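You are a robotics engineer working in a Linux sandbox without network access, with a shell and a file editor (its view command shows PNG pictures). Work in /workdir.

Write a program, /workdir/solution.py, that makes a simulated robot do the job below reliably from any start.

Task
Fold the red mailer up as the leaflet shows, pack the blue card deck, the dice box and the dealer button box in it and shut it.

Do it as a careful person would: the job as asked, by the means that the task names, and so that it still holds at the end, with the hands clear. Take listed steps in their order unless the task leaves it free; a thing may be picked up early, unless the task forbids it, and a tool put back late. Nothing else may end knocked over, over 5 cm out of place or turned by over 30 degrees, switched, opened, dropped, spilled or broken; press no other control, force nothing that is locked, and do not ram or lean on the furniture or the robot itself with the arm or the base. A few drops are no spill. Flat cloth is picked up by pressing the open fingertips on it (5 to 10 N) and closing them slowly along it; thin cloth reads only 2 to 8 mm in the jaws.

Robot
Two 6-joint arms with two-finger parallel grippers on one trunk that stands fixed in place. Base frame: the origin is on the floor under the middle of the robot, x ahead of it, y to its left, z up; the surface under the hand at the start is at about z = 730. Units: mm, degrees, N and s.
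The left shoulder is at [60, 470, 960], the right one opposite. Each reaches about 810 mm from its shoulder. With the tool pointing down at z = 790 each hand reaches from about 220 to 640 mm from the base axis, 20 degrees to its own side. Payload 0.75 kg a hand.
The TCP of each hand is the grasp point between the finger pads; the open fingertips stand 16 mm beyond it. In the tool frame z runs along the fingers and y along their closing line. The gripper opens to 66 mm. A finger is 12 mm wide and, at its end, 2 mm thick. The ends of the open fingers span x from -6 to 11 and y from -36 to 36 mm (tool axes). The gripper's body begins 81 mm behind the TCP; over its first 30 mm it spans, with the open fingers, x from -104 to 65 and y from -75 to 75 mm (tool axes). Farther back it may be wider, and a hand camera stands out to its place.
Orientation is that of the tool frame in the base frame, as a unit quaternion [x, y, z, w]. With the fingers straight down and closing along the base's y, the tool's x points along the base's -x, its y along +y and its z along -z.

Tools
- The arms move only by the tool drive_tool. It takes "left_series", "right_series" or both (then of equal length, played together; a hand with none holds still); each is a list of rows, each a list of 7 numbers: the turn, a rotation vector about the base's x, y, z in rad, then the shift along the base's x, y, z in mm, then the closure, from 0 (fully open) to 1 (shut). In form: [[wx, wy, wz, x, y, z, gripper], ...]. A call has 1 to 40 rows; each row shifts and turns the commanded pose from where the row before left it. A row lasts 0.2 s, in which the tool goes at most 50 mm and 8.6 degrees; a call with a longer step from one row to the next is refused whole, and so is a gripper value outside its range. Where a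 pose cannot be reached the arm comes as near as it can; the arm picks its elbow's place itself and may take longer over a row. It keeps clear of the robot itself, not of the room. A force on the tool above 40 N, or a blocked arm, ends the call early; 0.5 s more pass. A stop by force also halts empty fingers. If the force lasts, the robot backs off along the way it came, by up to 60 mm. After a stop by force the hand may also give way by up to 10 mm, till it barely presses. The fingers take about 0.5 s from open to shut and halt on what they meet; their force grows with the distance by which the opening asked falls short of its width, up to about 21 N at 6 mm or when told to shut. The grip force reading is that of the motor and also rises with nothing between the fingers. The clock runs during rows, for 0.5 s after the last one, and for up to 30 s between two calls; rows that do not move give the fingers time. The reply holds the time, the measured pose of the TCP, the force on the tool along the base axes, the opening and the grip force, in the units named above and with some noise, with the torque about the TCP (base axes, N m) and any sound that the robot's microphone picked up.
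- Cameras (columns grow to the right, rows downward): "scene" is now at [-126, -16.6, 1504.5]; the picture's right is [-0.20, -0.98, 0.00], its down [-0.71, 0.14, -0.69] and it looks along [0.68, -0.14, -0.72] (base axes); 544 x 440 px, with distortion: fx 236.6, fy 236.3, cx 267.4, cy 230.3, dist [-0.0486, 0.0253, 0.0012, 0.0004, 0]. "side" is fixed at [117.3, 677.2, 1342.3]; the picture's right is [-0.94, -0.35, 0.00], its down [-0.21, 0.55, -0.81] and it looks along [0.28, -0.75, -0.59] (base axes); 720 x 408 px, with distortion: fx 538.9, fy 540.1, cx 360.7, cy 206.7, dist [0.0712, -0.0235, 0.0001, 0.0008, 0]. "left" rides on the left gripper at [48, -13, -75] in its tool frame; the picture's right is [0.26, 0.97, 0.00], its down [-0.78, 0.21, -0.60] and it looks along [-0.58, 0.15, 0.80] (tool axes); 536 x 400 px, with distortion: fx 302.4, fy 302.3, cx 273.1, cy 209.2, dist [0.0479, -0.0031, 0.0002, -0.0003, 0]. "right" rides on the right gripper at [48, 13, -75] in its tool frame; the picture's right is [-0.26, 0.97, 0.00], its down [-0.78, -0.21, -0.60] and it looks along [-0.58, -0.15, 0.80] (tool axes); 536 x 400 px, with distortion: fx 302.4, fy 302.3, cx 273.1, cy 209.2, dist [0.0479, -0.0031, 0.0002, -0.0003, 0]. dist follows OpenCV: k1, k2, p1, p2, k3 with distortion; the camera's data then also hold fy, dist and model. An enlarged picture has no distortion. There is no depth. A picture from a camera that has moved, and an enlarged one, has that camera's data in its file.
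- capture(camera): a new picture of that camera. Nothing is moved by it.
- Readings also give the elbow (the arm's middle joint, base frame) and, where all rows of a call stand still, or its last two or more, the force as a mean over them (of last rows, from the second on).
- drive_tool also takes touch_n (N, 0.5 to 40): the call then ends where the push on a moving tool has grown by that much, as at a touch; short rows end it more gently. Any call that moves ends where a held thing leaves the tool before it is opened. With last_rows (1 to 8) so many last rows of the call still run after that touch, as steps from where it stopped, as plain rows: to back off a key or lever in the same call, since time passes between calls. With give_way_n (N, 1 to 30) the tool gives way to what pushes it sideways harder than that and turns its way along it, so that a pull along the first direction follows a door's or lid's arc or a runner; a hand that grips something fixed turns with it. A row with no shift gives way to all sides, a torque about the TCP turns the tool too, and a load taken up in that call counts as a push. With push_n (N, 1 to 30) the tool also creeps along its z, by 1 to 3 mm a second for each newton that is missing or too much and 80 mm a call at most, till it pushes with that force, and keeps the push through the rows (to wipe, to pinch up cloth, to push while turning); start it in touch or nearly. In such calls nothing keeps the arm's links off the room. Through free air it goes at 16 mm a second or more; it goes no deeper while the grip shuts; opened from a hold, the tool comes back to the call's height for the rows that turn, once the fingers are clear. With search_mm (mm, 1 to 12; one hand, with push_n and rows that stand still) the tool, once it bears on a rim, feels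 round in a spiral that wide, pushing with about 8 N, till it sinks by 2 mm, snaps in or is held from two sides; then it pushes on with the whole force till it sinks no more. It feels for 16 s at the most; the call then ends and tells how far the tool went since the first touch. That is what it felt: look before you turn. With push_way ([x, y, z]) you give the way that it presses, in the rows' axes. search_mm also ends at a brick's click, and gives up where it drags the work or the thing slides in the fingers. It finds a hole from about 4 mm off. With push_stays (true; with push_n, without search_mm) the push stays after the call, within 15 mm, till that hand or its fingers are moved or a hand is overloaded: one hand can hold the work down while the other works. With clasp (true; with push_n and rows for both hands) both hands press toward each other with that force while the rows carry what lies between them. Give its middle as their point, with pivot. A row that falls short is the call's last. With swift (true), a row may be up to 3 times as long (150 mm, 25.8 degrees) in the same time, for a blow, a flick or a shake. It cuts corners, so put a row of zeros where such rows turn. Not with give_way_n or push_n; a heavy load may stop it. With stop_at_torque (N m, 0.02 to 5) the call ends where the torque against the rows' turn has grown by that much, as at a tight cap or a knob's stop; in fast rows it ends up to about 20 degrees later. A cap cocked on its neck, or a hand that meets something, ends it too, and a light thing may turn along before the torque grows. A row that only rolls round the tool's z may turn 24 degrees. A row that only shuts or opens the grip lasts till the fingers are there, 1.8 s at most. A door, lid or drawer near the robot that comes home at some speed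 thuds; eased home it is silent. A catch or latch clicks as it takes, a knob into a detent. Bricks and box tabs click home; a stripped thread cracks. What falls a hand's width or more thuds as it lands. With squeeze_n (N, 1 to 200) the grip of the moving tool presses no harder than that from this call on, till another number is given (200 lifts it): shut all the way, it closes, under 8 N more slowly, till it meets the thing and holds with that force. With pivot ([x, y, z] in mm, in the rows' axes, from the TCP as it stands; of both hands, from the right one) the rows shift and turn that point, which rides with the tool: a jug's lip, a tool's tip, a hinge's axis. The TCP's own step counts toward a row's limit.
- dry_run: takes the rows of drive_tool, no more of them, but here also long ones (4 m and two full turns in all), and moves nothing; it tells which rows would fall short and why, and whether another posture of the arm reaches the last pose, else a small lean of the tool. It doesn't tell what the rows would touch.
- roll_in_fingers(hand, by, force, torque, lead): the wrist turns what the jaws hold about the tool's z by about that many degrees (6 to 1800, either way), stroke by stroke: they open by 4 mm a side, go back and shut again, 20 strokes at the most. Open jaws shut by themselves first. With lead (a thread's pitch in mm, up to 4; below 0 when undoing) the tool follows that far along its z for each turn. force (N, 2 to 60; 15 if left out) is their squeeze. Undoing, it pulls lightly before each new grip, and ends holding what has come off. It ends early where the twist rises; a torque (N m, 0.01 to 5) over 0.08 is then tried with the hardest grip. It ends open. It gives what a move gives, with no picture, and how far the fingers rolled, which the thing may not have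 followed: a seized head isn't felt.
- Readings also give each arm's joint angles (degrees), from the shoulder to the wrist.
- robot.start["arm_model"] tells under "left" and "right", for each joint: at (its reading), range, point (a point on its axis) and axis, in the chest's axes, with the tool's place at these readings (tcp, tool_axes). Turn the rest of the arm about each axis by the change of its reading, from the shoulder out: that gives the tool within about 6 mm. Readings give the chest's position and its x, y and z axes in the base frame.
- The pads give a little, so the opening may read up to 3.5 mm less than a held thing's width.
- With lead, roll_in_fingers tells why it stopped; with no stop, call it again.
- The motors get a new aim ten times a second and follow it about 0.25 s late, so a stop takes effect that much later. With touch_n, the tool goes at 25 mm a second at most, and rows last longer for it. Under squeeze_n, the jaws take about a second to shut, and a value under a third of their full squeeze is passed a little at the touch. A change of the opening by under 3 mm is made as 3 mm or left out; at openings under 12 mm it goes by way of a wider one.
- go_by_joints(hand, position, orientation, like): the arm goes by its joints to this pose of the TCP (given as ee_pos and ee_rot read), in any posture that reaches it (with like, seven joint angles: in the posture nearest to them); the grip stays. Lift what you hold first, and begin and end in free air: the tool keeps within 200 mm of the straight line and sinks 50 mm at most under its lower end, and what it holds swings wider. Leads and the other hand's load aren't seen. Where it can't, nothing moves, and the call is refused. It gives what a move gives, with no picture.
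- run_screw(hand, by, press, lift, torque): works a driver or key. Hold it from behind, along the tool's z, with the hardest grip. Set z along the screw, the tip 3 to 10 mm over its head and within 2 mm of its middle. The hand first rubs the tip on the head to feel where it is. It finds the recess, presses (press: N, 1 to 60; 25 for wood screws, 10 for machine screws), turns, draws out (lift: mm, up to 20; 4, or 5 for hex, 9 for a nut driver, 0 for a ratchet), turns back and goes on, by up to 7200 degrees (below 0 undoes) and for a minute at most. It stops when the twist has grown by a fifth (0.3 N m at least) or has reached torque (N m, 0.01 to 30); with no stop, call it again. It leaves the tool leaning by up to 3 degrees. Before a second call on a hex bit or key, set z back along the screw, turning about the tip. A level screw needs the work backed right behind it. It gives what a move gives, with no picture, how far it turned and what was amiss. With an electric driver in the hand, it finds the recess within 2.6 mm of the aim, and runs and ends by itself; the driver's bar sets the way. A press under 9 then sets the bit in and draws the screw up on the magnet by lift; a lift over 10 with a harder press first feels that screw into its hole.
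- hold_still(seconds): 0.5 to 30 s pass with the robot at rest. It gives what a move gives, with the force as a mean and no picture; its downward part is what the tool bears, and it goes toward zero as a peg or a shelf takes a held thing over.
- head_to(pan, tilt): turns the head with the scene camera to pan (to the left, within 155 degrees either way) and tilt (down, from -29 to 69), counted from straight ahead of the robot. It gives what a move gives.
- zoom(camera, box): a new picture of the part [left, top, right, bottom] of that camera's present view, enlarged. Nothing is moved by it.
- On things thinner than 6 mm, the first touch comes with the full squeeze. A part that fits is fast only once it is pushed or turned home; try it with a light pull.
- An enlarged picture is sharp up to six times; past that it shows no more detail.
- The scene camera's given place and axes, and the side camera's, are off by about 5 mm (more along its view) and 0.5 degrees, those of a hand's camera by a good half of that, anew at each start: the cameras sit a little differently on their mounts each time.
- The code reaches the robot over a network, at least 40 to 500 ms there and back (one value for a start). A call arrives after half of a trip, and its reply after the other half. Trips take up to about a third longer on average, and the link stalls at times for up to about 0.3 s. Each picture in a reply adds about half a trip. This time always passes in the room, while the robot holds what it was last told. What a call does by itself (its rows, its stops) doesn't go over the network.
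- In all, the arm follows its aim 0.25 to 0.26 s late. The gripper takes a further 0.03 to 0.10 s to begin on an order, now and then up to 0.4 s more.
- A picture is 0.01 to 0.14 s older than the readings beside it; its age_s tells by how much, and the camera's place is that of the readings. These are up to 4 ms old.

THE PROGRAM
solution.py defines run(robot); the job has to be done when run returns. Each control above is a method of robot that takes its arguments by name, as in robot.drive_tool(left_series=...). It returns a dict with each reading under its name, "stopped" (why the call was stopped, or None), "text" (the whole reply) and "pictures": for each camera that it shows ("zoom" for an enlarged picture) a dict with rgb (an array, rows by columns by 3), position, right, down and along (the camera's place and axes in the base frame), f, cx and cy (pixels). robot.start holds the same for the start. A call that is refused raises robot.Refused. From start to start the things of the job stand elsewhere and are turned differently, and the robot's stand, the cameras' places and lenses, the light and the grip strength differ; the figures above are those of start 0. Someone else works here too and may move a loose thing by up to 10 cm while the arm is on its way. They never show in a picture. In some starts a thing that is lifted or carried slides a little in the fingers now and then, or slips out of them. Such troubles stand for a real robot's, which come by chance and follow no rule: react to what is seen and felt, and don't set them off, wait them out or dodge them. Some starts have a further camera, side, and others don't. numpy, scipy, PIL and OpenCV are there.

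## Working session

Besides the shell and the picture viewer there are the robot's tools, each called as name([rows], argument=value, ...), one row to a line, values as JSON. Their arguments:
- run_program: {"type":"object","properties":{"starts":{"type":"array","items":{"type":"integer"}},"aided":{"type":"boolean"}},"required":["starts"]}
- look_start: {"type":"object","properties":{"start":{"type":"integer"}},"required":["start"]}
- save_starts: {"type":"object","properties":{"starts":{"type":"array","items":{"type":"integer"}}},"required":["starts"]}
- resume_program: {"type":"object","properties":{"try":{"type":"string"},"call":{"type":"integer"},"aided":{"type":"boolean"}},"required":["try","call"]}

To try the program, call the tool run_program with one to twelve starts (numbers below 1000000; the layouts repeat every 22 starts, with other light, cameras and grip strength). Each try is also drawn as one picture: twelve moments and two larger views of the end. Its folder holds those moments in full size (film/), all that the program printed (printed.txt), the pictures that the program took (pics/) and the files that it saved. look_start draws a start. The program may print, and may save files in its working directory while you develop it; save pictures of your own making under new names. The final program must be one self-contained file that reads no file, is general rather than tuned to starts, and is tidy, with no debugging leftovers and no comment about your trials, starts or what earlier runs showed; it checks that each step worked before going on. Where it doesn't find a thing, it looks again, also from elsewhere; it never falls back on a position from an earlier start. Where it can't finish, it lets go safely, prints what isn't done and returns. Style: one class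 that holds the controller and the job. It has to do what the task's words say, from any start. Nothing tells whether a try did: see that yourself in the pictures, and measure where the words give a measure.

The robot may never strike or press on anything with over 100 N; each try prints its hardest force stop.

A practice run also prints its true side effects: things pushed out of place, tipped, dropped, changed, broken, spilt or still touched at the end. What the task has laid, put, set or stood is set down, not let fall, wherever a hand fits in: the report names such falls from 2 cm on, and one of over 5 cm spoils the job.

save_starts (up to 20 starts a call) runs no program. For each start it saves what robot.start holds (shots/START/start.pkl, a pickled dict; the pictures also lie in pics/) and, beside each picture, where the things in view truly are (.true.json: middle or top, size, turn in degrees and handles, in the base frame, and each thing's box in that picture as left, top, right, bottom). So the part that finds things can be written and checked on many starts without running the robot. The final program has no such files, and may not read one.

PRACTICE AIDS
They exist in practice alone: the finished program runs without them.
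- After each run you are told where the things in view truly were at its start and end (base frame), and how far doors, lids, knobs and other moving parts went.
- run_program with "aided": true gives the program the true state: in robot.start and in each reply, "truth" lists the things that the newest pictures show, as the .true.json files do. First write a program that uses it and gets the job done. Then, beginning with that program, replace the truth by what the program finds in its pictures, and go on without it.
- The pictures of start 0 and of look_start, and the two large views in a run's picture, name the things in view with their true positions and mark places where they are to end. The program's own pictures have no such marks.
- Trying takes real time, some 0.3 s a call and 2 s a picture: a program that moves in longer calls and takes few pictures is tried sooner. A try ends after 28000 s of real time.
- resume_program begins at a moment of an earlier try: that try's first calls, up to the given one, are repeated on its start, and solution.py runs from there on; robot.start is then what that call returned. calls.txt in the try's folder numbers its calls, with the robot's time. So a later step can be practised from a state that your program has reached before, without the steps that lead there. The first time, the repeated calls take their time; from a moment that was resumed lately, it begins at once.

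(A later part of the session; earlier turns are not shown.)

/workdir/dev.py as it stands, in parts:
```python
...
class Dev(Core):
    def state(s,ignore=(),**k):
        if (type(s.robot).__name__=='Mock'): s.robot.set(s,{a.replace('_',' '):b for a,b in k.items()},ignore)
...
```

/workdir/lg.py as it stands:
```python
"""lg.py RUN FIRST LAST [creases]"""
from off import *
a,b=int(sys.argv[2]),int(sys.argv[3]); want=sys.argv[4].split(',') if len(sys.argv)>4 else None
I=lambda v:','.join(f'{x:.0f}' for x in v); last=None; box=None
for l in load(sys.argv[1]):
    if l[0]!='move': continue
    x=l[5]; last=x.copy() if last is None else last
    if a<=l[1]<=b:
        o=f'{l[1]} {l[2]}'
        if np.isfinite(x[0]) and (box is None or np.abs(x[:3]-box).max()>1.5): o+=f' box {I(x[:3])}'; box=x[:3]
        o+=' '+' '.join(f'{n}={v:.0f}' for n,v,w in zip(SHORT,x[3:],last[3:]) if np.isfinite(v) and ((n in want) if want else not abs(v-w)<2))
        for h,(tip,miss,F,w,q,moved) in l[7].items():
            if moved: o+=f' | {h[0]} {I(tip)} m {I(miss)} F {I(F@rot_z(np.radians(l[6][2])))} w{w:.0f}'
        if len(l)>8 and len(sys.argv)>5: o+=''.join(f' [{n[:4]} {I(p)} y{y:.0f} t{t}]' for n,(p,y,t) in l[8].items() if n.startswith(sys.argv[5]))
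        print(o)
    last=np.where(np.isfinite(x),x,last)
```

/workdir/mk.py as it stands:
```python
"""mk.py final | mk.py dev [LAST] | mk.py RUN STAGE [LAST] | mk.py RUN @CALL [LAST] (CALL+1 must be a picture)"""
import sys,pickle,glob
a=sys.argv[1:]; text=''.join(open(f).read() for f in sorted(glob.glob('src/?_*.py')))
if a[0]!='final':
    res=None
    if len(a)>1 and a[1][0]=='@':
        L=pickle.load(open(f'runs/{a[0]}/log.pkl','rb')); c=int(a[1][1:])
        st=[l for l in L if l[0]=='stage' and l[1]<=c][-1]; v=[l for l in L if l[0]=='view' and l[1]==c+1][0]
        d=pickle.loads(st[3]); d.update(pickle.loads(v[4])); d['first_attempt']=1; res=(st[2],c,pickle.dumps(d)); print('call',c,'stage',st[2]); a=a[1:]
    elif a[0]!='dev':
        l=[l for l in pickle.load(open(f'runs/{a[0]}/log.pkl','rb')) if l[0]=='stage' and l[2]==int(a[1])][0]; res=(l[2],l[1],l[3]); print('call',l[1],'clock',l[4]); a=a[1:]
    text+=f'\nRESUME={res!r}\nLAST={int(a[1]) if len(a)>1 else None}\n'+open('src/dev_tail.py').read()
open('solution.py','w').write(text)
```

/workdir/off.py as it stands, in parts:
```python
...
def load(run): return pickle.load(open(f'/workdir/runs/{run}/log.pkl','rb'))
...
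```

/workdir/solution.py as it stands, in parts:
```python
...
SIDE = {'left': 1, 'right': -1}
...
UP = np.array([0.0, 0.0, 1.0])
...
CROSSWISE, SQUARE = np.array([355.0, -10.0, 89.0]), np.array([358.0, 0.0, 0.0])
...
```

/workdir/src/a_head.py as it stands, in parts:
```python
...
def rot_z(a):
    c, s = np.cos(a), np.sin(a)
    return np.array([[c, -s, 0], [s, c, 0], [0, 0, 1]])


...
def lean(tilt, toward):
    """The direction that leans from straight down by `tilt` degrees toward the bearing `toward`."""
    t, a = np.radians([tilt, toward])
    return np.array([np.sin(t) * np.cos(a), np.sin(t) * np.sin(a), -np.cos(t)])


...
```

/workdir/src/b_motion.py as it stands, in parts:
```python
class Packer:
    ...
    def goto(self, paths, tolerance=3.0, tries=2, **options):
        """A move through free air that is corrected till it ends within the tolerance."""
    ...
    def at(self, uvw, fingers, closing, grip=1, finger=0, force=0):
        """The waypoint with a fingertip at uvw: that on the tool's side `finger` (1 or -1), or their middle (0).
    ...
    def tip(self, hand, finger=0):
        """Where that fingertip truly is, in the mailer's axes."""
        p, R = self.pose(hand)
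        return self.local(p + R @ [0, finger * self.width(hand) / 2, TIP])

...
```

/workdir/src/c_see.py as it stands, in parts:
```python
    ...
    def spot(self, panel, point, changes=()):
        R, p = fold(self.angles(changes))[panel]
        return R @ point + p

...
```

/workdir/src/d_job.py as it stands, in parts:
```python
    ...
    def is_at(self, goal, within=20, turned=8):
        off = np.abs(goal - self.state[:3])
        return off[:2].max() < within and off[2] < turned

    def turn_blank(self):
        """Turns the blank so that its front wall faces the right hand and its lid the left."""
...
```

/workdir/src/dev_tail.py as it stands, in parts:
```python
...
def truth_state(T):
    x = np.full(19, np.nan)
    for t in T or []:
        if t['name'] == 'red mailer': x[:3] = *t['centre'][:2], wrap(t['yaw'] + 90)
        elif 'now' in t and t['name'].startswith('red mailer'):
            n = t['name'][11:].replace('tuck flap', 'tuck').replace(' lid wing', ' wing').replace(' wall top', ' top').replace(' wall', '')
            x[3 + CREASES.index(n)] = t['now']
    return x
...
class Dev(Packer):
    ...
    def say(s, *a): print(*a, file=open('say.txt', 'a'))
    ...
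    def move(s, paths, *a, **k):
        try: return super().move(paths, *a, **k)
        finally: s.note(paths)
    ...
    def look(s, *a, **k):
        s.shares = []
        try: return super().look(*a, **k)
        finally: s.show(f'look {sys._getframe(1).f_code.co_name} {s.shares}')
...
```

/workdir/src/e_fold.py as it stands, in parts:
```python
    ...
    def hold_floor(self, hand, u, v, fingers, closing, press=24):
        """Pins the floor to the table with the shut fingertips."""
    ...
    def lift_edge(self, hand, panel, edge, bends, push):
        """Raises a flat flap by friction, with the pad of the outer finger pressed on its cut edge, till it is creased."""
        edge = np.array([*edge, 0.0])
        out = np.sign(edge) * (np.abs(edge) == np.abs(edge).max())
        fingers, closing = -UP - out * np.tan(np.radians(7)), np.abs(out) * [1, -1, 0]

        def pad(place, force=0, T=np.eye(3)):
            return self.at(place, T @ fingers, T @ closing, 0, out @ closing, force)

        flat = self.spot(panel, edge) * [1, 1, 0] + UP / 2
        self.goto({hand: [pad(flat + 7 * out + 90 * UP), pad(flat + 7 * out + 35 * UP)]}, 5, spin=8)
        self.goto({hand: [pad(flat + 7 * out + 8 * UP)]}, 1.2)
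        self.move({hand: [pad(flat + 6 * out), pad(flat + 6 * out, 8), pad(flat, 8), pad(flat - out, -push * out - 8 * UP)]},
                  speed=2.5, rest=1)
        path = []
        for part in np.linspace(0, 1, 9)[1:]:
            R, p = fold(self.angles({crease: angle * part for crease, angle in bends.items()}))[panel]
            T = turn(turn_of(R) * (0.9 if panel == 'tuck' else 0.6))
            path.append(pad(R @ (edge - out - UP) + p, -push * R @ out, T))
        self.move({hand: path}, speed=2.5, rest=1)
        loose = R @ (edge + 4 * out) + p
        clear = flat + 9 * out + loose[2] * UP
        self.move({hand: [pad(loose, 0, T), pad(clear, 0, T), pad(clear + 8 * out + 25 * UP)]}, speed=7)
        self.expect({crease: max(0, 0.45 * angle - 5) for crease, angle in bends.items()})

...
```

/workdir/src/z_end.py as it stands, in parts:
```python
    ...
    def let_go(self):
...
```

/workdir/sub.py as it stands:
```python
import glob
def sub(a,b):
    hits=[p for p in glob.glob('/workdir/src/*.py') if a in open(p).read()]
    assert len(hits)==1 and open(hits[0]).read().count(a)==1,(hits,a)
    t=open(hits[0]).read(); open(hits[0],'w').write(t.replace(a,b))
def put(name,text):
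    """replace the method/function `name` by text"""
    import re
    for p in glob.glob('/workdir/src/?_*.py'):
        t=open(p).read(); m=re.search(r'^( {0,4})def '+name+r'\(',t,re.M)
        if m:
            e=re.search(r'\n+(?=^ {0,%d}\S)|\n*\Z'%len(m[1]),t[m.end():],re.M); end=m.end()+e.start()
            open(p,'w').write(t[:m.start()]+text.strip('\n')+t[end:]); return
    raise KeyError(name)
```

```bash
cd /workdir && grep -h '!!' runs/06[34]*/say.txt | grep -v "out of reach" | cut -c1-330 | grep -i "stop" ; for r in runs/06[34]* runs/059*; do grep -l "lift_edge.*40" $r/say.txt; done
```

```text
  !! 296 bend_knee 1295 ['stopped in row 8 (left hand): the held thing left the tool; the commanded pose is now the measured one']
  !! 231 bend_knee 1296 ['stopped in row 13 (right hand): the held thing left the tool; the commanded pose is now the measured one']
  !! 232 move 553 ['stopped in row 7 (right hand): the held thing left the tool; the commanded pose is now the measured one']
  !! 233 move 553 ['stopped in row 6 (right hand): the held thing left the tool; the commanded pose is now the measured one']
  !! 434 tuck_in 1539 ['stopped in row 10 (right hand): the held thing left the tool; the commanded pose is now the measured one']
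  !! 248 bend_knee 1296 ['stopped in row 9 (right hand): the held thing left the tool; the commanded pose is now the measured one']
  !! 113 lift_edge 1030 ['stopped in row 13 (left hand): the force on the tool passed its limit at 40 N (the readings are from after the stop); the commanded pose is now the measured one']
  !! 204 push_ear 1183 ['stopped in row 27 (left hand): the force on the tool passed its limit at 40 N (the readings are from after the stop); the commanded pose is now the measured one']
  !! 206 push_ear 1183 ['stopped in row 27 (left hand): the force on the tool passed its limit at 40 N (the readings are from after the stop); the commanded pose is now the measured one']
  !! 341 bend_knee 1295 ['stopped in row 8 (left hand): the held thing left the tool; the commanded pose is now the measured one']
  !! 129 lift_edge 1032 ['stopped in row 13 (left hand): the force on the tool passed its limit at 40 N (the readings are from after the stop); the commanded pose is now the measured one']
  !! 143 lift_edge 1032 ['stopped in row 13 (left hand): the force on the tool passed its limit at 40 N (the readings are from after the stop); the commanded pose is now the measured one']
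  !! 291 bend_knee 1300 ['stopped in row 11 (right hand): the held thing left the tool; the commanded pose is now the measured one']
  !! 331 bend_knee 1300 ['stopped in row 12 (left hand): the held thing left the tool; the commanded pose is now the measured one']
  !! 337 latch_side 1322 ['heard: click, click', 'stopped in row 13 (left hand): the force on the tool passed its limit at 40 N (the readings are from after the stop); the commanded pose is now the measured one']
  !! 290 bend_knee 1300 ['stopped in row 13 (left hand): the held thing left the tool; the commanded pose is now the measured one']
  !! 120 lift_edge 1032 ['stopped in row 13 (left hand): the force on the tool passed its limit at 40 N (the readings are from after the stop); the commanded pose is now the measured one']
  !! 311 bend_knee 1299 ['stopped in row 8 (left hand): the held thing left the tool; the commanded pose is now the measured one']
  !! 469 tuck_in 1543 ['stopped in row 5 (right hand): the held thing left the tool; the commanded pose is now the measured one']
  !! 256 latch_side 1322 ['heard: click, click', 'stopped in row 13 (right hand): the force on the tool passed its limit at 40 N (the readings are from after the stop); the commanded pose is now the measured one']
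  !! 291 latch_side 1322 ['heard: click, click', 'stopped in row 13 (left hand): the force on the tool passed its limit at 40 N (the readings are from after the stop); the commanded pose is now the measured one']
  !! 256 bend_knee 1300 ['stopped in row 12 (right hand): the held thing left the tool; the commanded pose is now the measured one']
runs/063_start18/say.txt
runs/064_start22/say.txt
runs/064_start32/say.txt
runs/059_start14/say.txt
runs/059_start15/say.txt
```

```bash
cd /workdir && for r in 064_start22 063_start18 064_start32 064_start30 064_start33; do echo $r; python lg.py $r 95 160 F | grep -B4 -A3 "lift_edge" | head -16 | cut -c1-150; done; python - <<'E'
from off import *
for r,c in (('064_start22',129),('064_start22',143),('063_start18',113),('064_start32',120)):
    for l in load(r):
        if l[0]=='move' and c-5<=l[1]<=c: print(r,l[1],l[2],l[3],'clock',l[4],[ (h[0],l[7][h][0].round(),l[7][h][2],l[7][h][4].round(1)) for h in ('left',)])
E
```

```text
064_start22
121 hold_floor F=0 | l 5,-35,18 m 1,-7,3 F 5,5,4 w0
122 hold_floor F=0 | l 4,-25,15 m -0,3,-0 F -2,-2,4 w0
123 hold_floor F=0 | l 5,-28,15 m 1,0,-0 F 8,7,4 w0
124 hold_floor F=0 | l 3,-30,3 m -1,-2,-0 F 10,6,25 w0
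125 lift_edge F=0 | r -101,31,37 m -0,1,-3 F 1,-0,4 w66
126 lift_edge F=0 | r -102,30,12 m -1,-0,-0 F 2,-0,3 w66
127 lift_edge F=0 | r -102,28,12 m -2,-2,-0 F -4,5,3 w66
128 lift_edge F=0 | r -98,30,14 m 2,-0,1 F -3,2,3 w66
129 lift_edge F=0 | r -95,30,2 m 0,0,0 F 1,-1,0 w66
130 release F=0 | r -102,32,49 m -2,2,-2 F 7,-6,-4 w66
131 retire F=0 | r -382,70,182 m -1,1,-2 F 3,-7,0 w66
132 release F=0 | l 0,-30,126 m -3,-2,11 F -0,-1,-6 w0
133 retire F=0 | l 413,31,197 m -5,-3,13 F -4,-6,0 w0
135 hold_floor F=0 | l 5,-26,118 m 1,2,3 F 8,6,2 w0
137 hold_floor F=0 | l 3,-28,16 m -1,0,1 F 7,7,4 w0
138 hold_floor F=0 | l 4,-27,2 m 0,0,-1 F 6,4,23 w0
063_start18
102 retire F=0 | l 237,323,183 m -0,0,-1 F 3,-6,-1 w0 | r -323,-248,181 m 1,-1,-3 F 7,-2,-1 w0
105 hold_floor F=0 | l 5,-27,114 m 1,1,-1 F 7,7,2 w0
107 hold_floor F=0 | l 3,-29,16 m -1,-1,1 F 7,6,5 w0
108 hold_floor F=0 | l 3,-31,4 m -1,-3,1 F 7,3,28 w0
109 lift_edge F=0 | r -100,31,39 m 1,1,-1 F 1,-0,3 w66
110 lift_edge F=0 | r -101,31,11 m -0,0,-1 F -1,1,3 w66
111 lift_edge F=0 | r -101,30,10 m -0,-0,-2 F 5,-4,-5 w66
112 lift_edge F=0 | r -101,31,12 m 0,1,-0 F 1,-1,-6 w66
113 lift_edge F=0 | r -94,29,2 m 0,0,0 F -0,-2,-1 w66
114 release F=0 | r -96,25,59 m 3,-4,8 F 7,-5,-5 w66
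115 retire F=0 | r -389,50,194 m 4,-4,10 F 2,-6,0 w66
116 release F=0 | l -13,-42,150 m -16,-14,34 F -0,-0,-6 w0
--
120 hold_floor F=0 | l -7,-41,135 m -10,-13,19 F -0,-2,3 w0
121 hold_floor F=0 | l 0,-33,124 m -4,-5,8 F -2,-3,3 w0
123 hold_floor F=0 | l 4,-28,16 m -0,-0,1 F 6,6,4 w0
064_start32
112 hold_floor F=0 | l 4,-32,18 m 0,-4,3 F 6,9,5 w0
113 hold_floor F=0 | l 3,-31,17 m -1,-3,2 F -1,-2,3 w0
114 hold_floor F=0 | l 5,-25,12 m 1,2,-3 F -1,-2,2 w0
115 hold_floor F=0 | l 3,-28,3 m -1,0,-0 F 10,9,24 w0
116 lift_edge F=0 | r -99,28,42 m 2,-2,3 F 2,-2,4 w66
117 lift_edge F=0 | r -101,30,11 m -0,-0,-2 F 2,-2,3 w66
118 lift_edge F=0 | r -103,32,11 m -2,2,-2 F -5,3,-0 w66
119 lift_edge F=0 | r -98,29,13 m 3,-1,1 F -3,2,-4 w66
120 lift_edge F=0 | r -94,33,0 m 0,0,0 F -2,1,0 w66
121 release F=0 | r -101,33,48 m -1,-0,-2 F 7,-4,-5 w66
122 retire F=0 | r -389,12,182 m 0,-2,-2 F 4,-6,0 w66
123 release F=0 | l -0,-34,127 m -4,-6,12 F 0,1,-6 w0
124 retire F=0 | l 403,85,197 m -4,-6,13 F -2,-7,-0 w0
126 hold_floor F=0 | l 7,-24,117 m 3,4,2 F 7,8,1 w0
128 hold_floor F=0 | l 4,-30,17 m 0,-2,2 F 7,8,4 w0
129 hold_floor box 355,-12,84 F=0 | l 4,-28,2 m -0,-1,-1 F 11,9,27 w0
064_start30
104 retire F=0 | l 362,204,183 m 4,2,-1 F 1,-7,-1 w0 | r -389,-87,181 m -2,1,-3 F 5,-5,0 w0
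107 hold_floor F=0 | l 8,-25,115 m 4,3,0 F 8,7,1 w0
109 hold_floor F=0 | l 3,-30,13 m -1,-2,-2 F 7,7,5 w0
110 hold_floor F=0 | l 3,-31,3 m -1,-3,0 F 2,-1,19 w0
111 lift_edge F=0 | r -100,31,40 m 0,1,0 F 0,-2,4 w66
112 lift_edge F=0 | r -100,30,13 m 1,0,0 F -5,5,3 w66
113 lift_edge F=0 | r -95,29,2 m -2,-1,-2 F -22,8,13 w66
114 lift_edge box 356,-17,88 F=30 | r -83,31,24 m -2,1,-7 F -23,8,5 w66
115 lift_edge F=9 | r -110,28,72 m 1,-2,-1 F 7,-7,-3 w66
116 retire F=9 | r -385,50,184 m 0,-1,-0 F 2,-7,0 w66
118 fold_front F=9 | r -127,41,61 m -1,-1,-1 F -3,2,5 w66
119 fold_front F=9 | r -121,41,33 m -1,-1,1 F -3,3,4 w66
--
137 hold_floor F=87 | r -25,-0,115 m -1,-0,-0 F -10,7,0 w0
139 hold_floor F=87 | r -23,1,16 m 1,1,1 F 0,0,3 w0
140 hold_floor F=87 | r -23,-0,2 m 1,-0,-1 F -3,1,26 w0
064_start33
104 hold_floor F=0 | l -0,-31,14 m -4,-3,-1 F 6,7,4 w0
105 hold_floor F=0 | l 7,-35,14 m 3,-7,-1 F -7,-9,-6 w0
106 hold_floor F=0 | l 2,-24,14 m -2,4,-1 F -6,-7,-7 w0
107 hold_floor F=0 | l 7,-33,3 m 4,-5,-0 F 0,-1,18 w0
108 lift_edge F=0 | r -101,31,40 m -1,0,1 F 2,-1,3 w66
109 lift_edge F=0 | r -102,30,10 m -1,0,-2 F -2,0,3 w66
110 lift_edge F=0 | r -99,30,13 m 1,0,0 F 8,-2,-6 w66
111 lift_edge F=0 | r -101,29,12 m -1,-1,-0 F -1,1,-4 w66
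112 lift_edge F=0 | r -91,31,3 m 2,1,-2 F -19,5,8 w66
113 lift_edge box 352,-5,81 F=7 | r -66,37,32 m 14,8,0 F -11,3,3 w66
114 lift_edge F=7 | r -110,27,75 m 1,-3,2 F 10,-4,-4 w66
115 retire F=7 | r -389,-9,185 m 0,-3,1 F 4,-5,1 w66
117 fold_front F=7 | r -126,39,60 m -0,-3,-0 F -5,3,6 w66
118 fold_front F=7 | r -122,41,32 m -1,-1,1 F -4,1,6 w66
--
136 hold_floor F=87 | r -23,-1,115 m 1,-1,-0 F -13,4,1 w0
064_start22 124 hold_floor 1014 clock 233.4 [('l', array([  3., -30.,   3.]), array([-6.7, 10.1, 24.7]), array([47.5, 48.5, 85.9, 58.1, 31.1, 89.3]))]
064_start22 125 lift_edge 1030 clock 237.1 [('l', array([  3., -30.,   2.]), array([-6.3,  9.1, 23.6]), array([47.5, 48.6, 85.8, 58.1, 31.2, 89.3]))]
064_start22 126 lift_edge 1031 clock 238.1 [('l', array([  3., -30.,   2.]), array([-5.7,  9.5, 23.2]), array([47.5, 48.6, 85.8, 58.1, 31.2, 89.3]))]
064_start22 127 lift_edge 1031 clock 239.1 [('l', array([  3., -30.,   2.]), array([-6.1,  9. , 23.1]), array([47.5, 48.6, 85.8, 58.1, 31.2, 89.3]))]
064_start22 128 lift_edge 1031 clock 240.1 [('l', array([  3., -30.,   2.]), array([-5.9,  9.7, 23. ]), array([47.5, 48.6, 85.8, 58. , 31.2, 89.3]))]
064_start22 129 lift_edge 1032 clock 243.3 [('l', array([  3., -30.,   4.]), array([ 1.4, -0.1, -0.2]), array([47.5, 48.5, 85.7, 57.8, 31.2, 89.3]))]
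064_start22 138 hold_floor 1014 clock 262.9 [('l', array([  4., -27.,   2.]), array([-4. ,  6.2, 23.2]), array([47.3, 48.7, 85.5, 57.5, 32.3, 89.2]))]
064_start22 139 lift_edge 1030 clock 266.5 [('l', array([  4., -28.,   3.]), array([-4.3,  5.9, 24.3]), array([47.3, 48.7, 85.4, 57.5, 32.3, 89.2]))]
064_start22 140 lift_edge 1031 clock 267.5 [('l', array([  4., -28.,   3.]), array([-4.8,  6.5, 23.9]), array([47.3, 48.7, 85.4, 57.5, 32.3, 89.2]))]
064_start22 141 lift_edge 1031 clock 268.6 [('l', array([  4., -28.,   3.]), array([-4.6,  6.1, 23.2]), array([47.3, 48.7, 85.4, 57.5, 32.3, 89.2]))]
064_start22 142 lift_edge 1031 clock 269.6 [('l', array([  4., -28.,   3.]), array([-4.3,  5.2, 23.4]), array([47.3, 48.7, 85.4, 57.5, 32.3, 89.2]))]
064_start22 143 lift_edge 1032 clock 272.7 [('l', array([  4., -28.,   3.]), array([-2.3,  2.5,  1.8]), array([47.3, 48.7, 85.4, 57.4, 32.4, 89.1]))]
063_start18 108 hold_floor 1012 clock 242.9 [('l', array([  3., -31.,   4.]), array([-3.2,  6.8, 27.5]), array([45.7, 48. , 87.1, 60. , 32. , 88.2]))]
063_start18 109 lift_edge 1028 clock 246.9 [('l', array([  3., -30.,   3.]), array([-4.3,  7. , 28.4]), array([45.7, 48.1, 87.1, 60.1, 32.1, 88.1]))]
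063_start18 110 lift_edge 1029 clock 248.1 [('l', array([  3., -30.,   3.]), array([-4.4,  6.2, 27.4]), array([45.7, 48.1, 87.1, 60.1, 32.1, 88.1]))]
063_start18 111 lift_edge 1029 clock 249.3 [('l', array([  3., -30.,   3.]), array([-4.3,  7.7, 28.1]), array([45.7, 48.1, 87.1, 60.1, 32.1, 88.1]))]
063_start18 112 lift_edge 1029 clock 250.6 [('l', array([  3., -30.,   3.]), array([-4.4,  6.7, 27.7]), array([45.7, 48.1, 87.1, 60.1, 32.1, 88.1]))]
063_start18 113 lift_edge 1030 clock 253.8 [('l', array([  3., -30.,   4.]), array([-2.1,  1. ,  0.1]), array([45.7, 48. , 87.1, 59.9, 32.2, 87.8]))]
064_start32 115 hold_floor 1014 clock 229.2 [('l', array([  3., -28.,   3.]), array([-8. , 10.5, 24.2]), array([45.2, 50.9, 80.9, 54. , 40. , 85.1]))]
064_start32 116 lift_edge 1030 clock 233.1 [('l', array([  3., -28.,   3.]), array([-3.4,  6.3, 23.6]), array([45.2, 50.9, 80.9, 54. , 39.9, 85.1]))]
064_start32 117 lift_edge 1031 clock 234.1 [('l', array([  3., -28.,   3.]), array([-3.5,  6.8, 24. ]), array([45.2, 50.9, 80.9, 54. , 39.9, 85.1]))]
064_start32 118 lift_edge 1031 clock 235.2 [('l', array([  3., -28.,   3.]), array([-3.2,  6.3, 23.6]), array([45.2, 50.9, 80.9, 54. , 39.9, 85.1]))]
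064_start32 119 lift_edge 1031 clock 236.2 [('l', array([  3., -28.,   3.]), array([-3.7,  5.5, 24.3]), array([45.2, 50.9, 80.9, 54. , 39.9, 85.1]))]
064_start32 120 lift_edge 1032 clock 239.3 [('l', array([  2., -28.,   3.]), array([-1.6,  0.2,  0.1]), array([45.3, 50.9, 80.8, 53.9, 39.9, 85. ]))]
```

```bash
cd /workdir && python - <<'E'
from off import *
import glob
for run in sorted(glob.glob('runs/063*')+glob.glob('runs/064*')):
    r=run[5:]; L=[l for l in load(r) if l[0]=='move']
    idx=[i for i,l in enumerate(L) if l[2]=='lift_edge' and l[7]['right'][5]]
    ln=sorted({L[i][3] for i in idx})
    i=[i for i in idx if L[i][3]==ln[2]][0]
    f=lambda j,h:(L[j][7][h][2]@rot_z(np.radians(L[j][6][2]))).round().astype(int).tolist()
    print(r,'left before',f(i-1,'left'),'after',f(i,'left'),round(np.linalg.norm(L[i][7]['left'][2])),'then',f(i+1,'left'),'right',f(i,'right'),'dt',round(L[i][4]-L[i-1][4],1))
E
```

```text
063_start1 left before [2, 2, 26] after [4, 3, 27] 28 then [4, 2, 28] right [-16, 2, 10] dt 3.2
063_start16 left before [7, 8, 25] after [6, 7, 26] 27 then [7, 6, 26] right [-17, 3, 9] dt 3.2
063_start17 left before [7, 5, 27] after [7, 4, 27] 28 then [7, 5, 26] right [-20, 5, 6] dt 3.4
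063_start18 left before [7, 4, 28] after [1, 2, 0] 2 then [1, 1, 1] right [0, -2, -1] dt 3.2
063_start19 left before [10, 5, 29] after [11, 5, 30] 32 then [9, 5, 29] right [-16, 3, 9] dt 3.2
063_start4 left before [6, 3, 28] after [8, 4, 29] 30 then [7, 3, 28] right [-19, 6, 8] dt 3.5
063_start5 left before [8, 5, 24] after [9, 5, 24] 26 then [9, 4, 26] right [-20, 9, 7] dt 3.3
063_start6 left before [4, 3, 25] after [6, 2, 26] 26 then [5, 3, 25] right [-18, 3, 7] dt 3.6
064_start22 left before [10, 5, 23] after [0, -1, 0] 1 then [0, -2, 0] right [1, -1, 0] dt 3.2
064_start24 left before [7, 7, 21] after [6, 6, 21] 23 then [8, 7, 22] right [-15, 3, 4] dt 3.4
064_start25 left before [9, 6, 25] after [8, 5, 26] 28 then [8, 6, 26] right [-18, 5, 6] dt 3.5
064_start26 left before [7, 3, 25] after [8, 3, 25] 27 then [9, 4, 26] right [-17, 5, 8] dt 3.3
064_start30 left before [3, 0, 20] after [2, 0, 19] 19 then [4, 0, 21] right [-22, 8, 13] dt 3.4
064_start32 left before [5, 4, 24] after [0, 2, 0] 2 then [2, 2, 1] right [-2, 1, 0] dt 3.1
064_start33 left before [0, 0, 17] after [1, -2, 17] 17 then [3, 1, 19] right [-19, 5, 8] dt 3.3
064_start34 left before [4, 0, 23] after [5, 3, 22] 23 then [5, 1, 24] right [-19, 4, 7] dt 3.3
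064_start35 left before [6, 3, 22] after [7, 2, 23] 24 then [6, 3, 23] right [-19, 6, 6] dt 3.3
064_start40 left before [3, 3, 19] after [3, 2, 20] 20 then [4, 2, 20] right [-17, 6, 11] dt 3.9
```

```bash
cd /workdir && cat xp.py; ls x | head -40; cat runs/064_start22/printed.txt | tail -5; ls runs/064_start22 | head; grep -n "stop" runs/064_start22/*.txt | cut -c1-250 | head
```

```text
"""xp.py RUN STAGE FILE : dev build resumed at a stage, with FILE's experiment(s) run instead of the plan"""
import sys,subprocess
subprocess.run(['python','mk.py',*sys.argv[1:3]])
open('solution.py','a').write('\n'+open(sys.argv[3]).read()+'''
def run(robot):
    s = Dev(robot); first, s.robot.calls, blob = RESUME; s.__dict__.update(pickle.loads(blob))
    try: experiment(s)
    except Exception: s.say(traceback.format_exc()[-700:])
    pickle.dump(s.log, open('log.pkl', 'wb'))
''')
l1.py
lid.py
things_eval.py
things_set.py
calls.txt
film
film.png
log.pkl
pics
printed.txt
say.txt
solution.py
runs/064_start22/say.txt:31:  !! 129 lift_edge 1032 ['stopped in row 13 (left hand): the force on the tool passed its limit at 40 N (the readings are from after the stop); the commanded pose is now the measured one']
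runs/064_start22/say.txt:34:  !! 143 lift_edge 1032 ['stopped in row 13 (left hand): the force on the tool passed its limit at 40 N (the readings are from after the stop); the commanded pose is now the measured one']
runs/064_start22/say.txt:62:  !! 291 bend_knee 1300 ['stopped in row 11 (right hand): the held thing left the tool; the commanded pose is now the measured one']
runs/064_start22/say.txt:70:  !! 331 bend_knee 1300 ['stopped in row 12 (left hand): the held thing left the tool; the commanded pose is now the measured one']
runs/064_start22/say.txt:71:  !! 337 latch_side 1322 ['heard: click, click', 'stopped in row 13 (left hand): the force on the tool passed its limit at 40 N (the readings are from after the stop); the commanded pose is now the measured one']
```

```bash
cd /workdir && cat > x/stop.py <<'E'
def experiment(s):
    s.look()
    edge = np.array([-126.4, 30, 0.0]); out = np.array([-1., 0, 0])
    fingers, closing = -UP - out * np.tan(np.radians(7)), np.abs(out) * [1, -1, 0]
    def pad(place, force=0): return s.at(place, fingers, closing, 0, out @ closing, force)
    def rd(tag): s.say(s.robot.calls, tag, *[f"{h[0]} {s.tip(h)} F {np.array(s.now[h+'_wrist_force'])@rot_z(np.radians(s.state[2]))} T {np.array(s.now[h+'_wrist_torque'])}" for h in SIDE], truth_state(s.robot.truth)[:4])
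    for k in range(4):
      s.hold_floor('left', 4, -28, lean(38, 175), (0, 1, 0), 20); rd('hold')
      try:
        for j in range(4):
            flat = s.spot('front', edge) * [1, 1, 0] + UP / 2
            s.goto({'right': [pad(flat + 7 * out + 35 * UP)]}, 5, spin=8)
            s.goto({'right': [pad(flat + 7 * out + 8 * UP)]}, 1.2)
            s.move({'right': [pad(flat + 6 * out), pad(flat + 6 * out, 8), pad(flat, 8), pad(flat - out, -15 * out - 8 * UP)]}, speed=2.5, rest=1)
            rd('push')
            s.move({'right': [pad(flat + 6 * out), pad(flat + 7 * out + 35 * UP)]}, speed=8)
      except InterruptedError:
        rd('STOP'); s.say(s.now['text'])
      s.let_go()
E
python xp.py 064_start22 5 x/stop.py
```

```text
call 117 clock 222.2
```

resume_program(try="064_start22", call=117, aided=true)

```text
start 22: the program ran to its end; ended at 407 s after 97 calls; force stops 2, the hardest at 40 N; side effects: none; picture: runs/068_start22/film.png
truly, at the start (base frame, mm): red mailer middle [312.0, -46.0, 731.0], turned -83.0 degrees; blue card deck middle [551.0, 270.0, 739.0], turned -101.0 degrees; red mailer inside top [316.0, -45.0, 733.0], turned -83.0 degrees; dice box middle [527.0, -207.0, 739.0], turned 27.0 degrees; dealer button box middle [532.0, -305.0, 738.0], turned 78.0 degrees; red mailer right inner wall middle [338.0, -251.0, 731.0], turned to 0.0 degrees (shut 90.0, open 0.0); red mailer right wall top middle [333.0, -214.0, 731.0], turned to 0.0 degrees (shut 90.0, open 0.0); red mailer right outer wall middle [329.0, -177.0, 731.0], turned to -0.0 degrees (shut 90.0, open 0.0); red mailer right back ear middle [418.0, -154.0, 731.0], turned to 0.0 degrees (shut 90.0, open 0.0); red mailer right front ear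 middle [236.0, -177.0, 731.0], turned to -0.0 degrees (shut 90.0, open 0.0); red mailer right lid wing middle [509.0, -134.0, 731.0], turned to 0.0 degrees (shut 90.0, open 0.0); red mailer back wall middle [404.0, -34.0, 731.0], turned to -0.0 degrees (shut 90.0, open 0.0); red mailer left outer wall middle [295.0, 86.0, 731.0], turned to -0.0 degrees (shut 90.0, open 0.0); red mailer left wall top middle [291.0, 123.0, 731.0], turned to 0.0 degrees (shut 90.0, open 0.0); red mailer left front ear middle [206.0, 63.0, 731.0], turned to -0.0 degrees (shut 90.0, open 0.0); red mailer left inner wall middle [286.0, 159.0, 731.0], turned to 0.0 degrees (shut 90.0, open 0.0)
truly, at the end (base frame, mm): red mailer middle [357.0, -12.0, 731.0], turned -2.0 degrees; blue card deck middle [535.0, 399.0, 739.0], turned -89.0 degrees; red mailer inside top [357.0, -8.0, 733.0], turned -2.0 degrees; dice box middle [534.0, -420.0, 739.0], turned 0.0 degrees; dealer button box middle [537.0, -521.0, 738.0], turned 91.0 degrees; red mailer tuck flap middle [365.0, 260.0, 732.0], turned to 0.3 degrees (shut 90.0, open 0.0); red mailer left lid wing middle [250.0, 175.0, 732.0], turned to 0.3 degrees (shut 90.0, open 0.0); red mailer lid middle [363.0, 172.0, 732.0], turned to -0.0 degrees (shut 90.0, open 0.0); red mailer right lid wing middle [475.0, 169.0, 732.0], turned to 0.3 degrees (shut 90.0, open 0.0); red mailer front wall middle [354.0, -105.0, 732.0], turned to 0.4 degrees (shut 90.0, open 0.0); red mailer left front ear middle [233.0, -101.0, 732.0], turned to 0.2 degrees (shut 90.0, open 0.0); red mailer left back ear middle [239.0, 83.0, 732.0], turned to 0.3 degrees (shut 90.0, open 0.0); red mailer back wall middle [360.0, 81.0, 732.0], turned to 0.0 degrees (shut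 90.0, open 0.0); blue charger middle [85.0, -672.0, 747.0], turned -108.0 degrees; red mailer right front ear middle [476.0, -108.0, 732.0], turned to 0.6 degrees (shut 90.0, open 0.0); red mailer right back ear middle [481.0, 76.0, 732.0], turned to 0.4 degrees (shut 90.0, open 0.0)
truly, parts that move: red mailer right inner wall turns from 90 (shut) to 0 (open) degrees: 0 at the start, 0 to 0 on the way, -0 at the end; red mailer right wall top turns from 90 (shut) to 0 (open) degrees: 0 at the start, 0 to 0.8 on the way, 0.2 at the end; red mailer right outer wall turns from 90 (shut) to 0 (open) degrees: -0 at the start, -0 to 0.5 on the way, 0.2 at the end; red mailer right back ear turns from 90 (shut) to 0 (open) degrees: 0 at the start, 0 to 0.4 on the way, 0.4 at the end; red mailer right front ear turns from 90 (shut) to 0 (open) degrees: -0 at the start, -0 to 0.6 on the way, 0.6 at the end; red mailer right lid wing turns from 90 (shut) to 0 (open) degrees: 0 at the start, 0 to 0.4 on the way, 0.3 at the end; red mailer back wall turns from 90 (shut) to 0 (open) degrees: -0 at the start, -0.1 to -0 on the way, 0 at the end; red mailer left outer wall turns from 90 (shut) to 0 (open) degrees: -0 at the start, -0 to 0.2 on the way, 0.1 at the end
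```

```bash
cd /workdir && cut -c1-260 runs/068_start22/say.txt | grep -v look | head -60
```

```text
124 hold l [  3.3 -26.1   2.7] F [11.   7.2 24.1] T [-0.2 -0.1  0.1] r [-382.1   72.4  181.4] F [ 2.1 -3.9 -1.3] T [ 0.1 -0.  -0.1] [352. -15.  92.   0.]
128 push l [  3.4 -25.9   2. ] F [10.2  4.6 24.7] T [-0.1 -0.2  0.1] r [-95.6  32.    1.2] F [-24.1  10.4  10.5] T [-0.3 -0.  -0.1] [352. -15.  92.   0.]
134 push l [  3.1 -25.9   2.5] F [ 9.   4.9 24.8] T [-0.1 -0.1  0. ] r [-95.1  31.4   1.9] F [-13.8  -0.3   8.8] T [-0.8  0.3 -0.1] [352.  -15.   92.    0.2]
138 push l [  3.1 -27.2   3. ] F [ 8.2  3.6 24.7] T [-0.1 -0.1 -0.1] r [-95.   29.8   1.7] F [-14.9   1.5  10.2] T [-0.9  0.2  0. ] [352.  -15.   92.    0.9]
144 push l [  3.4 -27.    2. ] F [ 7.5  4.  25. ] T [-0.1 -0.  -0. ] r [-94.9  30.9   2.3] F [-21.    8.6   9.7] T [-0.3 -0.1 -0.1] [352.  -16.   92.    0.9]
154 hold l [  4.1 -28.6   2.1] F [ 6.6  4.  19.8] T [-0.1 -0.  -0. ] r [-382.3   68.9  184.7] F [ 1.5 -4.1  0.1] T [ 0. -0. -0.] [352.  -15.   92.    1.2]
159 push l [  4.1 -28.2   2.1] F [ 5.6  3.6 21.3] T [-0.1 -0.   0. ] r [-92.6  32.8   2.3] F [-18.1   6.2   7.7] T [-0.3  0.2  0. ] [352.  -15.   92.    0.9]
164 push l [  4.1 -29.5   2.7] F [ 5.5  1.5 20.5] T [-0.  -0.1  0. ] r [-92.8  31.3   2.5] F [-15.5   3.4   6.7] T [-0.5  0.3  0. ] [352.  -15.   92.    0.9]
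170 push l [  4.1 -29.5   2.7] F [ 6.7  2.8 21.4] T [-0.1 -0.   0. ] r [-92.7  30.9   1.6] F [-17.7   6.3   8.8] T [-0.4  0.   0.1] [353.  -15.   91.    1.1]
176 push l [  4.1 -29.5   2.7] F [ 4.   1.9 21.4] T [-0.1  0.  -0.1] r [-98.3  29.9   2.1] F [-17.7   3.8  13.7] T [-1.   0.2 -0.1] [353.  -15.   91.    1.1]
186 hold l [  2.7 -24.9   2.5] F [ 9.7  5.4 24.9] T [-0.1  0.1 -0.1] r [-384.3   61.1  183.3] F [ 2.5 -3.9 -1.2] T [ 0. -0. -0.] [353.  -15.   91.    0.9]
191 push l [  2.2 -24.9   3. ] F [10.2  5.4 24.7] T [-0.1 -0.  -0. ] r [-94.2  30.3   2.3] F [-20.4   6.2   8. ] T [-0.3 -0.  -0. ] [354.  -15.   90.    0.5]
  !! 197 experiment 1774 ['stopped in row 13 (left hand): the force on the tool passed its limit at 40 N (the readings are from after the stop); the commanded pose is now the measured one']
197 STOP l [  1.9 -25.7   3.4] F [-0.6 -0.7 -0.1] T [-0.1  0.1 -0.1] r [-93.8  33.4   1.8] F [-0.3  1.3 -0.3] T [ 0.1 -0.1 -0.1] [355.  -14.   90.    0.6]
clock: 367.9
left_ee_pos: [373.3, -5.2, 745.9]
left_ee_rot: [-0.653, 0.687, -0.206, -0.245]
left_wrist_force: [0.7, -0.6, -0.1]
left_wrist_torque: [-0.06, 0.07, -0.06]
left_gripper_width: 0.0
left_grasp_force: 0.0
left_joint angles: [47.4, 49.0, 0.0, 84.6, 56.6, 33.2, 89.3]
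left_elbow: [240.1, 275.0, 1111.9]
right_ee_pos: [321.7, -114.0, 749.9]
right_ee_rot: [0.028, 0.998, 0.055, -0.021]
right_wrist_force: [-1.3, -0.3, -0.3]
right_wrist_torque: [0.05, -0.1, -0.05]
right_gripper_width: 66.0
right_grasp_force: 0.1
right_joint angles: [51.1, 36.0, 0.0, 101.0, 9.0, 39.9, 47.5]
right_elbow: [201.0, -295.0, 1168.1]
right joints allow a turn about the tool's z of: [120.0, -220.0]
chest position: [0.1, -0.0, 960.0]
chest axes: [[1.0, 0.0, 0.0], [0.0, 1.0, 0.0], [0.0, 0.0, 1.0]]
head pan, tilt: [-0.1, 58.0]
stops so far: 1, the hardest at 40 N
stopped in row 13 (left hand): the force on the tool passed its limit at 40 N (the readings are from after the stop); the commanded pose is now the measured one
205 hold l [  2.4 -27.8   2.9] F [ 5.8  4.2 21.6] T [-0.1  0.2 -0.1] r [-388.2   57.   179.6] F [ 1.7 -4.  -0.5] T [ 0.1 -0.  -0.1] [355.  -14.   90.    0.6]
  !! 210 experiment 1774 ['stopped in row 14 (left hand): the force on the tool passed its limit at 40 N (the readings are from after the stop); the commanded pose is now the measured one']
210 STOP l [  3.9 -29.5   2.6] F [3.5 1.7 2.2] T [-0.  -0.1  0. ] r [-91.5  33.5   2.3] F [-0.2  0.7  1.2] T [-0.  -0.1 -0.1] [357.  -12.   88.    0.4]
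clock: 396.0
left_ee_pos: [379.1, -3.7, 745.2]
left_ee_rot: [-0.648, 0.691, -0.204, -0.247]
left_wrist_force: [-1.7, 3.5, 2.2]
left_wrist_torque: [-0.04, -0.13, 0.02]
left_gripper_width: 0.0
left_grasp_force: 0.0
left_joint angles: [46.6, 49.7, 0.0, 83.3, 55.8, 34.6, 88.9]
left_elbow: [244.1, 276.0, 1109.0]
right_ee_pos: [320.9, -111.5, 750.3]
right_ee_rot: [0.038, 0.997, 0.057, -0.022]
right_wrist_force: [-0.7, -0.2, 1.2]
right_wrist_torque: [-0.01, -0.14, -0.05]
right_gripper_width: 66.0
right_grasp_force: 0.1
right_joint angles: [51.3, 36.1, 0.0, 100.7, 9.3, 39.8, 48.7]
right_elbow: [201.0, -294.1, 1166.9]
right joints allow a turn about the tool's z of: [120.0, -220.0]
chest position: [-0.0, 0.1, 960.0]
chest axes: [[1.0, 0.0, 0.0001], [0.0, 1.0, -0.0001], [-0.0001, 0.0001, 1.0]]
```

```bash
cd /workdir && cat > x/stop.py <<'E'
def experiment(s):
    s.look(); home = s.state[:3].copy()
    out = np.array([-1., 0, 0])
    fingers, closing = -UP - out * np.tan(np.radians(7)), np.abs(out) * [1, -1, 0]
    def pad(place, force=0): return s.at(place, fingers, closing, 0, out @ closing, force)
    variants = dict(A=(30, 15, 20, 1, 38), B=(30, 13, 20, 1, 38), C=(12, 15, 20, 1, 38), D=(30, 15, 20, 4, 38), E=(30, 15, 16, 1, 38))
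    for k in range(5):
      for name, (v, push, press, ramp, tilt) in variants.items():
        edge = np.array([-126.4, v, 0.0]); res = []
        try:
          s.look()
          if not s.is_at(CROSSWISE, 14, 7): s.turn_blank(); s.look()
          s.hold_floor('left', 4, -28, lean(tilt, 175), (0, 1, 0), press)
          for j in range(4):
            x0 = truth_state(s.robot.truth)[:3]
            flat = s.spot('front', edge) * [1, 1, 0] + UP / 2
            s.goto({'right': [pad(flat + 7 * out + 35 * UP)]}, 5, spin=8)
            s.goto({'right': [pad(flat + 7 * out + 8 * UP)]}, 1.2)
            s.move({'right': [pad(flat + 6 * out), pad(flat + 6 * out, 8), pad(flat, 8)] + [pad(flat - out, -push * t * out - 8 * UP) for t in ([1] if ramp == 1 else np.linspace(0, 1, 9)[1:])]}, speed=2.5, rest=1)
            res.append(f"{np.linalg.norm(s.now['left_wrist_force']):.0f}/{np.linalg.norm(s.now['right_wrist_force']):.0f}")
            s.move({'right': [pad(flat + 6 * out), pad(flat + 7 * out + 35 * UP)]}, speed=8)
        except InterruptedError:
          res.append('STOP')
        s.say('RES', name, res)
        s.let_go()
E
python xp.py 064_start22 5 x/stop.py
```

```text
call 117 clock 222.2
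```

resume_program(try="064_start22", call=117, aided=false)

```text
start 22: the program ran to its end; ended at 1675 s after 784 calls; force stops 4, the hardest at 40 N; side effects: none; picture: runs/069_start22/film.png
truly, at the start (base frame, mm): red mailer middle [312.0, -46.0, 731.0], turned -83.0 degrees; blue card deck middle [551.0, 270.0, 739.0], turned -101.0 degrees; red mailer inside top [316.0, -45.0, 733.0], turned -83.0 degrees; dice box middle [527.0, -207.0, 739.0], turned 27.0 degrees; dealer button box middle [532.0, -305.0, 738.0], turned 78.0 degrees; red mailer right inner wall middle [338.0, -251.0, 731.0], turned to 0.0 degrees (shut 90.0, open 0.0); red mailer right wall top middle [333.0, -214.0, 731.0], turned to 0.0 degrees (shut 90.0, open 0.0); red mailer right outer wall middle [329.0, -177.0, 731.0], turned to -0.0 degrees (shut 90.0, open 0.0); red mailer right back ear middle [418.0, -154.0, 731.0], turned to 0.0 degrees (shut 90.0, open 0.0); red mailer right front ear middle [236.0, -177.0, 731.0], turned to -0.0 degrees (shut 90.0, open 0.0); red mailer right lid wing middle [509.0, -134.0, 731.0], turned to 0.0 degrees (shut 90.0, open 0.0); red mailer back wall middle [404.0, -34.0, 731.0], turned to -0.0 degrees (shut 90.0, open 0.0); red mailer left outer wall middle [295.0, 86.0, 731.0], turned to -0.0 degrees (shut 90.0, open 0.0); red mailer left wall top middle [291.0, 123.0, 731.0], turned to 0.0 degrees (shut 90.0, open 0.0); red mailer left front ear middle [206.0, 63.0, 731.0], turned to -0.0 degrees (shut 90.0, open 0.0); red mailer left inner wall middle [286.0, 159.0, 731.0], turned to 0.0 degrees (shut 90.0, open 0.0)
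truly, at the end (base frame, mm): red mailer middle [366.0, -2.0, 732.0], turned -10.0 degrees; blue card deck middle [535.0, 399.0, 739.0], turned -89.0 degrees; red mailer inside top [366.0, 2.0, 733.0], turned -10.0 degrees; dice box middle [534.0, -420.0, 739.0], turned 0.0 degrees; dealer button box middle [537.0, -521.0, 738.0], turned 91.0 degrees; red mailer tuck flap middle [415.0, 266.0, 732.0], turned to 0.2 degrees (shut 90.0, open 0.0); red mailer left lid wing middle [289.0, 200.0, 732.0], turned to 0.3 degrees (shut 90.0, open 0.0); red mailer lid middle [399.0, 180.0, 732.0], turned to -0.0 degrees (shut 90.0, open 0.0); red mailer left back ear middle [263.0, 110.0, 732.0], turned to 0.2 degrees (shut 90.0, open 0.0); red mailer front wall middle [349.0, -93.0, 732.0], turned to 1.2 degrees (shut 90.0, open 0.0); red mailer right lid wing middle [510.0, 160.0, 732.0], turned to 0.2 degrees (shut 90.0, open 0.0); red mailer back wall middle [383.0, 90.0, 732.0], turned to 0.0 degrees (shut 90.0, open 0.0); red mailer left front ear middle [230.0, -70.0, 732.0], turned to 0.2 degrees (shut 90.0, open 0.0); red mailer right front ear middle [469.0, -114.0, 733.0], turned to 1.1 degrees (shut 90.0, open 0.0); blue charger middle [85.0, -672.0, 747.0], turned -108.0 degrees; red mailer left outer wall middle [235.0, 22.0, 732.0], turned to 0.2 degrees (shut 90.0, open 0.0)
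truly, parts that move: red mailer right inner wall turns from 90 (shut) to 0 (open) degrees: 0 at the start, -0.1 to 0 on the way, -0.1 at the end; red mailer right wall top turns from 90 (shut) to 0 (open) degrees: 0 at the start, -0.1 to 0.5 on the way, -0.1 at the end; red mailer right outer wall turns from 90 (shut) to 0 (open) degrees: -0 at the start, -0 to 0.7 on the way, 0.4 at the end; red mailer right back ear turns from 90 (shut) to 0 (open) degrees: 0 at the start, 0 to 0.4 on the way, 0.3 at the end; red mailer right front ear turns from 90 (shut) to 0 (open) degrees: -0 at the start, -0 to 1.2 on the way, 1.1 at the end; red mailer right lid wing turns from 90 (shut) to 0 (open) degrees: 0 at the start, 0 to 0.4 on the way, 0.2 at the end; red mailer back wall turns from 90 (shut) to 0 (open) degrees: -0 at the start, -0 to -0 on the way, 0 at the end; red mailer left outer wall turns from 90 (shut) to 0 (open) degrees: -0 at the start, -0 to 0.3 on the way, 0.2 at the end
```

```bash
cd /workdir; grep RES runs/069_start22/say.txt | sort -s -k2,2; grep '!!' runs/069_start22/say.txt | cut -c1-110
```

```text
RES A ['STOP']
RES A ['22/21', '22/21', '23/18', '22/17']
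RES A ['27/25', '25/20', '26/23', '24/15']
RES A ['27/28', '27/19', '26/22', '26/23']
RES A ['27/24', '26/26', '24/23', 'STOP']
RES B ['26/14', '27/18', '26/17', '25/24']
RES B ['27/15', '25/22', '24/16', '25/21']
RES B ['26/24', '25/19', '25/23', '25/19']
RES B ['26/18', '26/18', '26/19', '25/18']
RES B ['28/15', '26/20', '26/22', '26/24']
RES C ['22/20', '22/20', '23/16', '22/21']
RES C ['24/20', '24/22', '23/22', '23/24']
RES C ['25/20', '25/20', '25/14', '23/16']
RES C ['27/17', '26/21', 'STOP']
RES C ['23/21', '22/24', '22/19', '23/18']
RES D ['23/21', '23/22', '22/17', '22/16']
RES D ['28/18', '28/17', '29/11', '25/23']
RES D ['18/20', '18/21', '19/17', '20/19']
RES D ['25/20', '24/16', '23/17', '23/20']
RES D ['25/16', '22/21', '23/15', '23/11']
RES E ['21/17', '20/26', '20/25', '20/23']
RES E ['23/21', '23/21', '22/21', '22/17']
RES E ['23/17', '23/22', '23/20', '24/24']
RES E ['21/21', 'STOP']
RES E ['22/17', '21/14', '20/17', '20/15']
  !! 129 experiment 1779 ['stopped in row 13 (left hand): the force on the tool passed its limit at 40 N (the 
  !! 683 experiment 1779 ['stopped in row 14 (left hand): the force on the tool passed its limit at 40 N (the 
  !! 734 experiment 1779 ['stopped in row 13 (left hand): the force on the tool passed its limit at 40 N (the 
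  !! 766 experiment 1779 ['stopped in row 13 (left hand): the force on the tool passed its limit at 40 N (the 
```

```bash
cd /workdir && python - <<'E'
from sub import *
sub("""        self.move({hand: [pad(flat + 6 * out), pad(flat + 6 * out, 8), pad(flat, 8), pad(flat - out, -push * out - 8 * UP)]},
                  speed=2.5, rest=1)
""","""        press = [pad(flat - out, -force * out - 8 * UP) for force in np.linspace(0, push, 9)[1:]]
        self.move({hand: [pad(flat + 6 * out), pad(flat + 6 * out, 8), pad(flat, 8), *press]}, speed=2.5, rest=1)
""")
E
sed -i "s/if 'click' in l: continue/if 'click' in l and 'stopped' not in l: continue/" fin.py; cat fin.py; python mock.py 2 5 16 2>&1 | cut -c1-170 | tail -30; python mk.py dev
```

```text
"""fin.py RUNPREFIX : last true angles, attempts per stage, stops"""
from off import *
import re
for d in sorted(glob.glob(f'runs/{sys.argv[1]}_start*')):
    L=load(d[5:]); x=np.full(19,np.nan)
    for l in L:
        if l[0]=='move': x=np.where(np.isfinite(l[5]),l[5],x)
    st=[l[1] for l in L if l[0]=='stage']
    print(d[5:],'calls/stage',np.diff(st).tolist())
    if np.isfinite(x[0]): print('   ',' '.join(f'{n}={v:.0f}' for n,v in zip(SHORT,x[3:])))
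    for t in open(d+'/say.txt'):
        if ('!!' in t and 'click' not in t and 'held thing' not in t) or 'Error' in t: print('   ',re.sub(' +',' ',t.strip())[:150])
== 9 the right wall [358.   0.   0.] t 409
  hold_floor:1019 l[49,42,93,32,30,114] l:rail-left back ear=5
  release:622 l[49,29,91,23,43,125] l:rail-left back ear=5
  bend_knee:1298 r[32,33,123,107,51,-63] r:cam-right inner=5 r:rail-right inner=2
  bend_knee:1300 r[54,29,106,-3,25,59] r:rail-right inner=-1 r:d405-right wing=2
  bend_knee:1302 r[45,25,113,54,23,-1] r:rail-right inner=-1 r:d405-right wing=2
  bend_knee:1303 r[58,32,99,-19,39,73] r:rail-right inner=-1 r:d405-right wing=3
== 10 the left wall [358.   0.   0.] t 566
  bend_knee:1298 l[32,33,123,107,51,-63] l:cam-left inner=5 l:rail-left inner=2
  bend_knee:1300 l[54,29,106,-3,25,59] l:rail-left inner=-1 l:d405-left wing=2
  bend_knee:1302 l[45,25,113,54,23,-1] l:rail-left inner=-1 l:d405-left wing=2
  bend_knee:1303 l[58,32,99,-19,39,73] l:rail-left inner=-1 l:d405-left wing=3
== 11 packing the blue card deck [358.   0.   0.] t 688
  grasp:868 l[10,35,106,-11,18,20] l:q5=18
  grasp:872 l[10,35,106,-11,18,20] l:q5=18
  grasp:873 l[10,33,106,-10,20,19] l:q5=19
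  carry:893 l[52,24,121,-39,27,86] l:q5=19
== 12 packing the dice box [358.   0.   0.] t 719
  pick:881 r[7,26,114,-7,19,13] r:q5=19
  grasp:867 r[6,32,107,-7,20,12] r:q5=20
  grasp:868 r[6,35,107,-8,17,13] r:q5=17
  grasp:872 r[6,35,107,-8,17,13] r:q5=17
  grasp:873 r[6,33,107,-7,19,12] r:q5=18
  carry:893 r[52,24,121,-39,27,86] r:q5=18
== 13 packing the dealer button box [358.   0.   0.] t 750
== 14 the wings and the tuck flap [358.   0.   0.] t 783
== 15 shutting the lid [358.   0.   0.] t 894
  tuck_in:1576 r[43,41,128,150,72,-61] l[75,40,89,-64,33,118] hands=15 l:rail-tuck=-0
  tuck_in:1579 r[43,41,128,150,72,-61] l[79,31,90,-54,40,108] l:rail-tuck=5
== end [358.   0.   0.] t 1008
```

```bash
cd /workdir && sed -i "s/if ('!!' in t and 'click' not in t and 'held thing' not in t)/if ('!!' in t and ('click' not in t or 'stopped' in t) and 'held thing' not in t)/" fin.py && rm -rf old/src_070 && cp -r src old/src_070 && df -h /workdir | tail -1
```

```text
/dev/vda        252G  6.5G   75G   8% /
```

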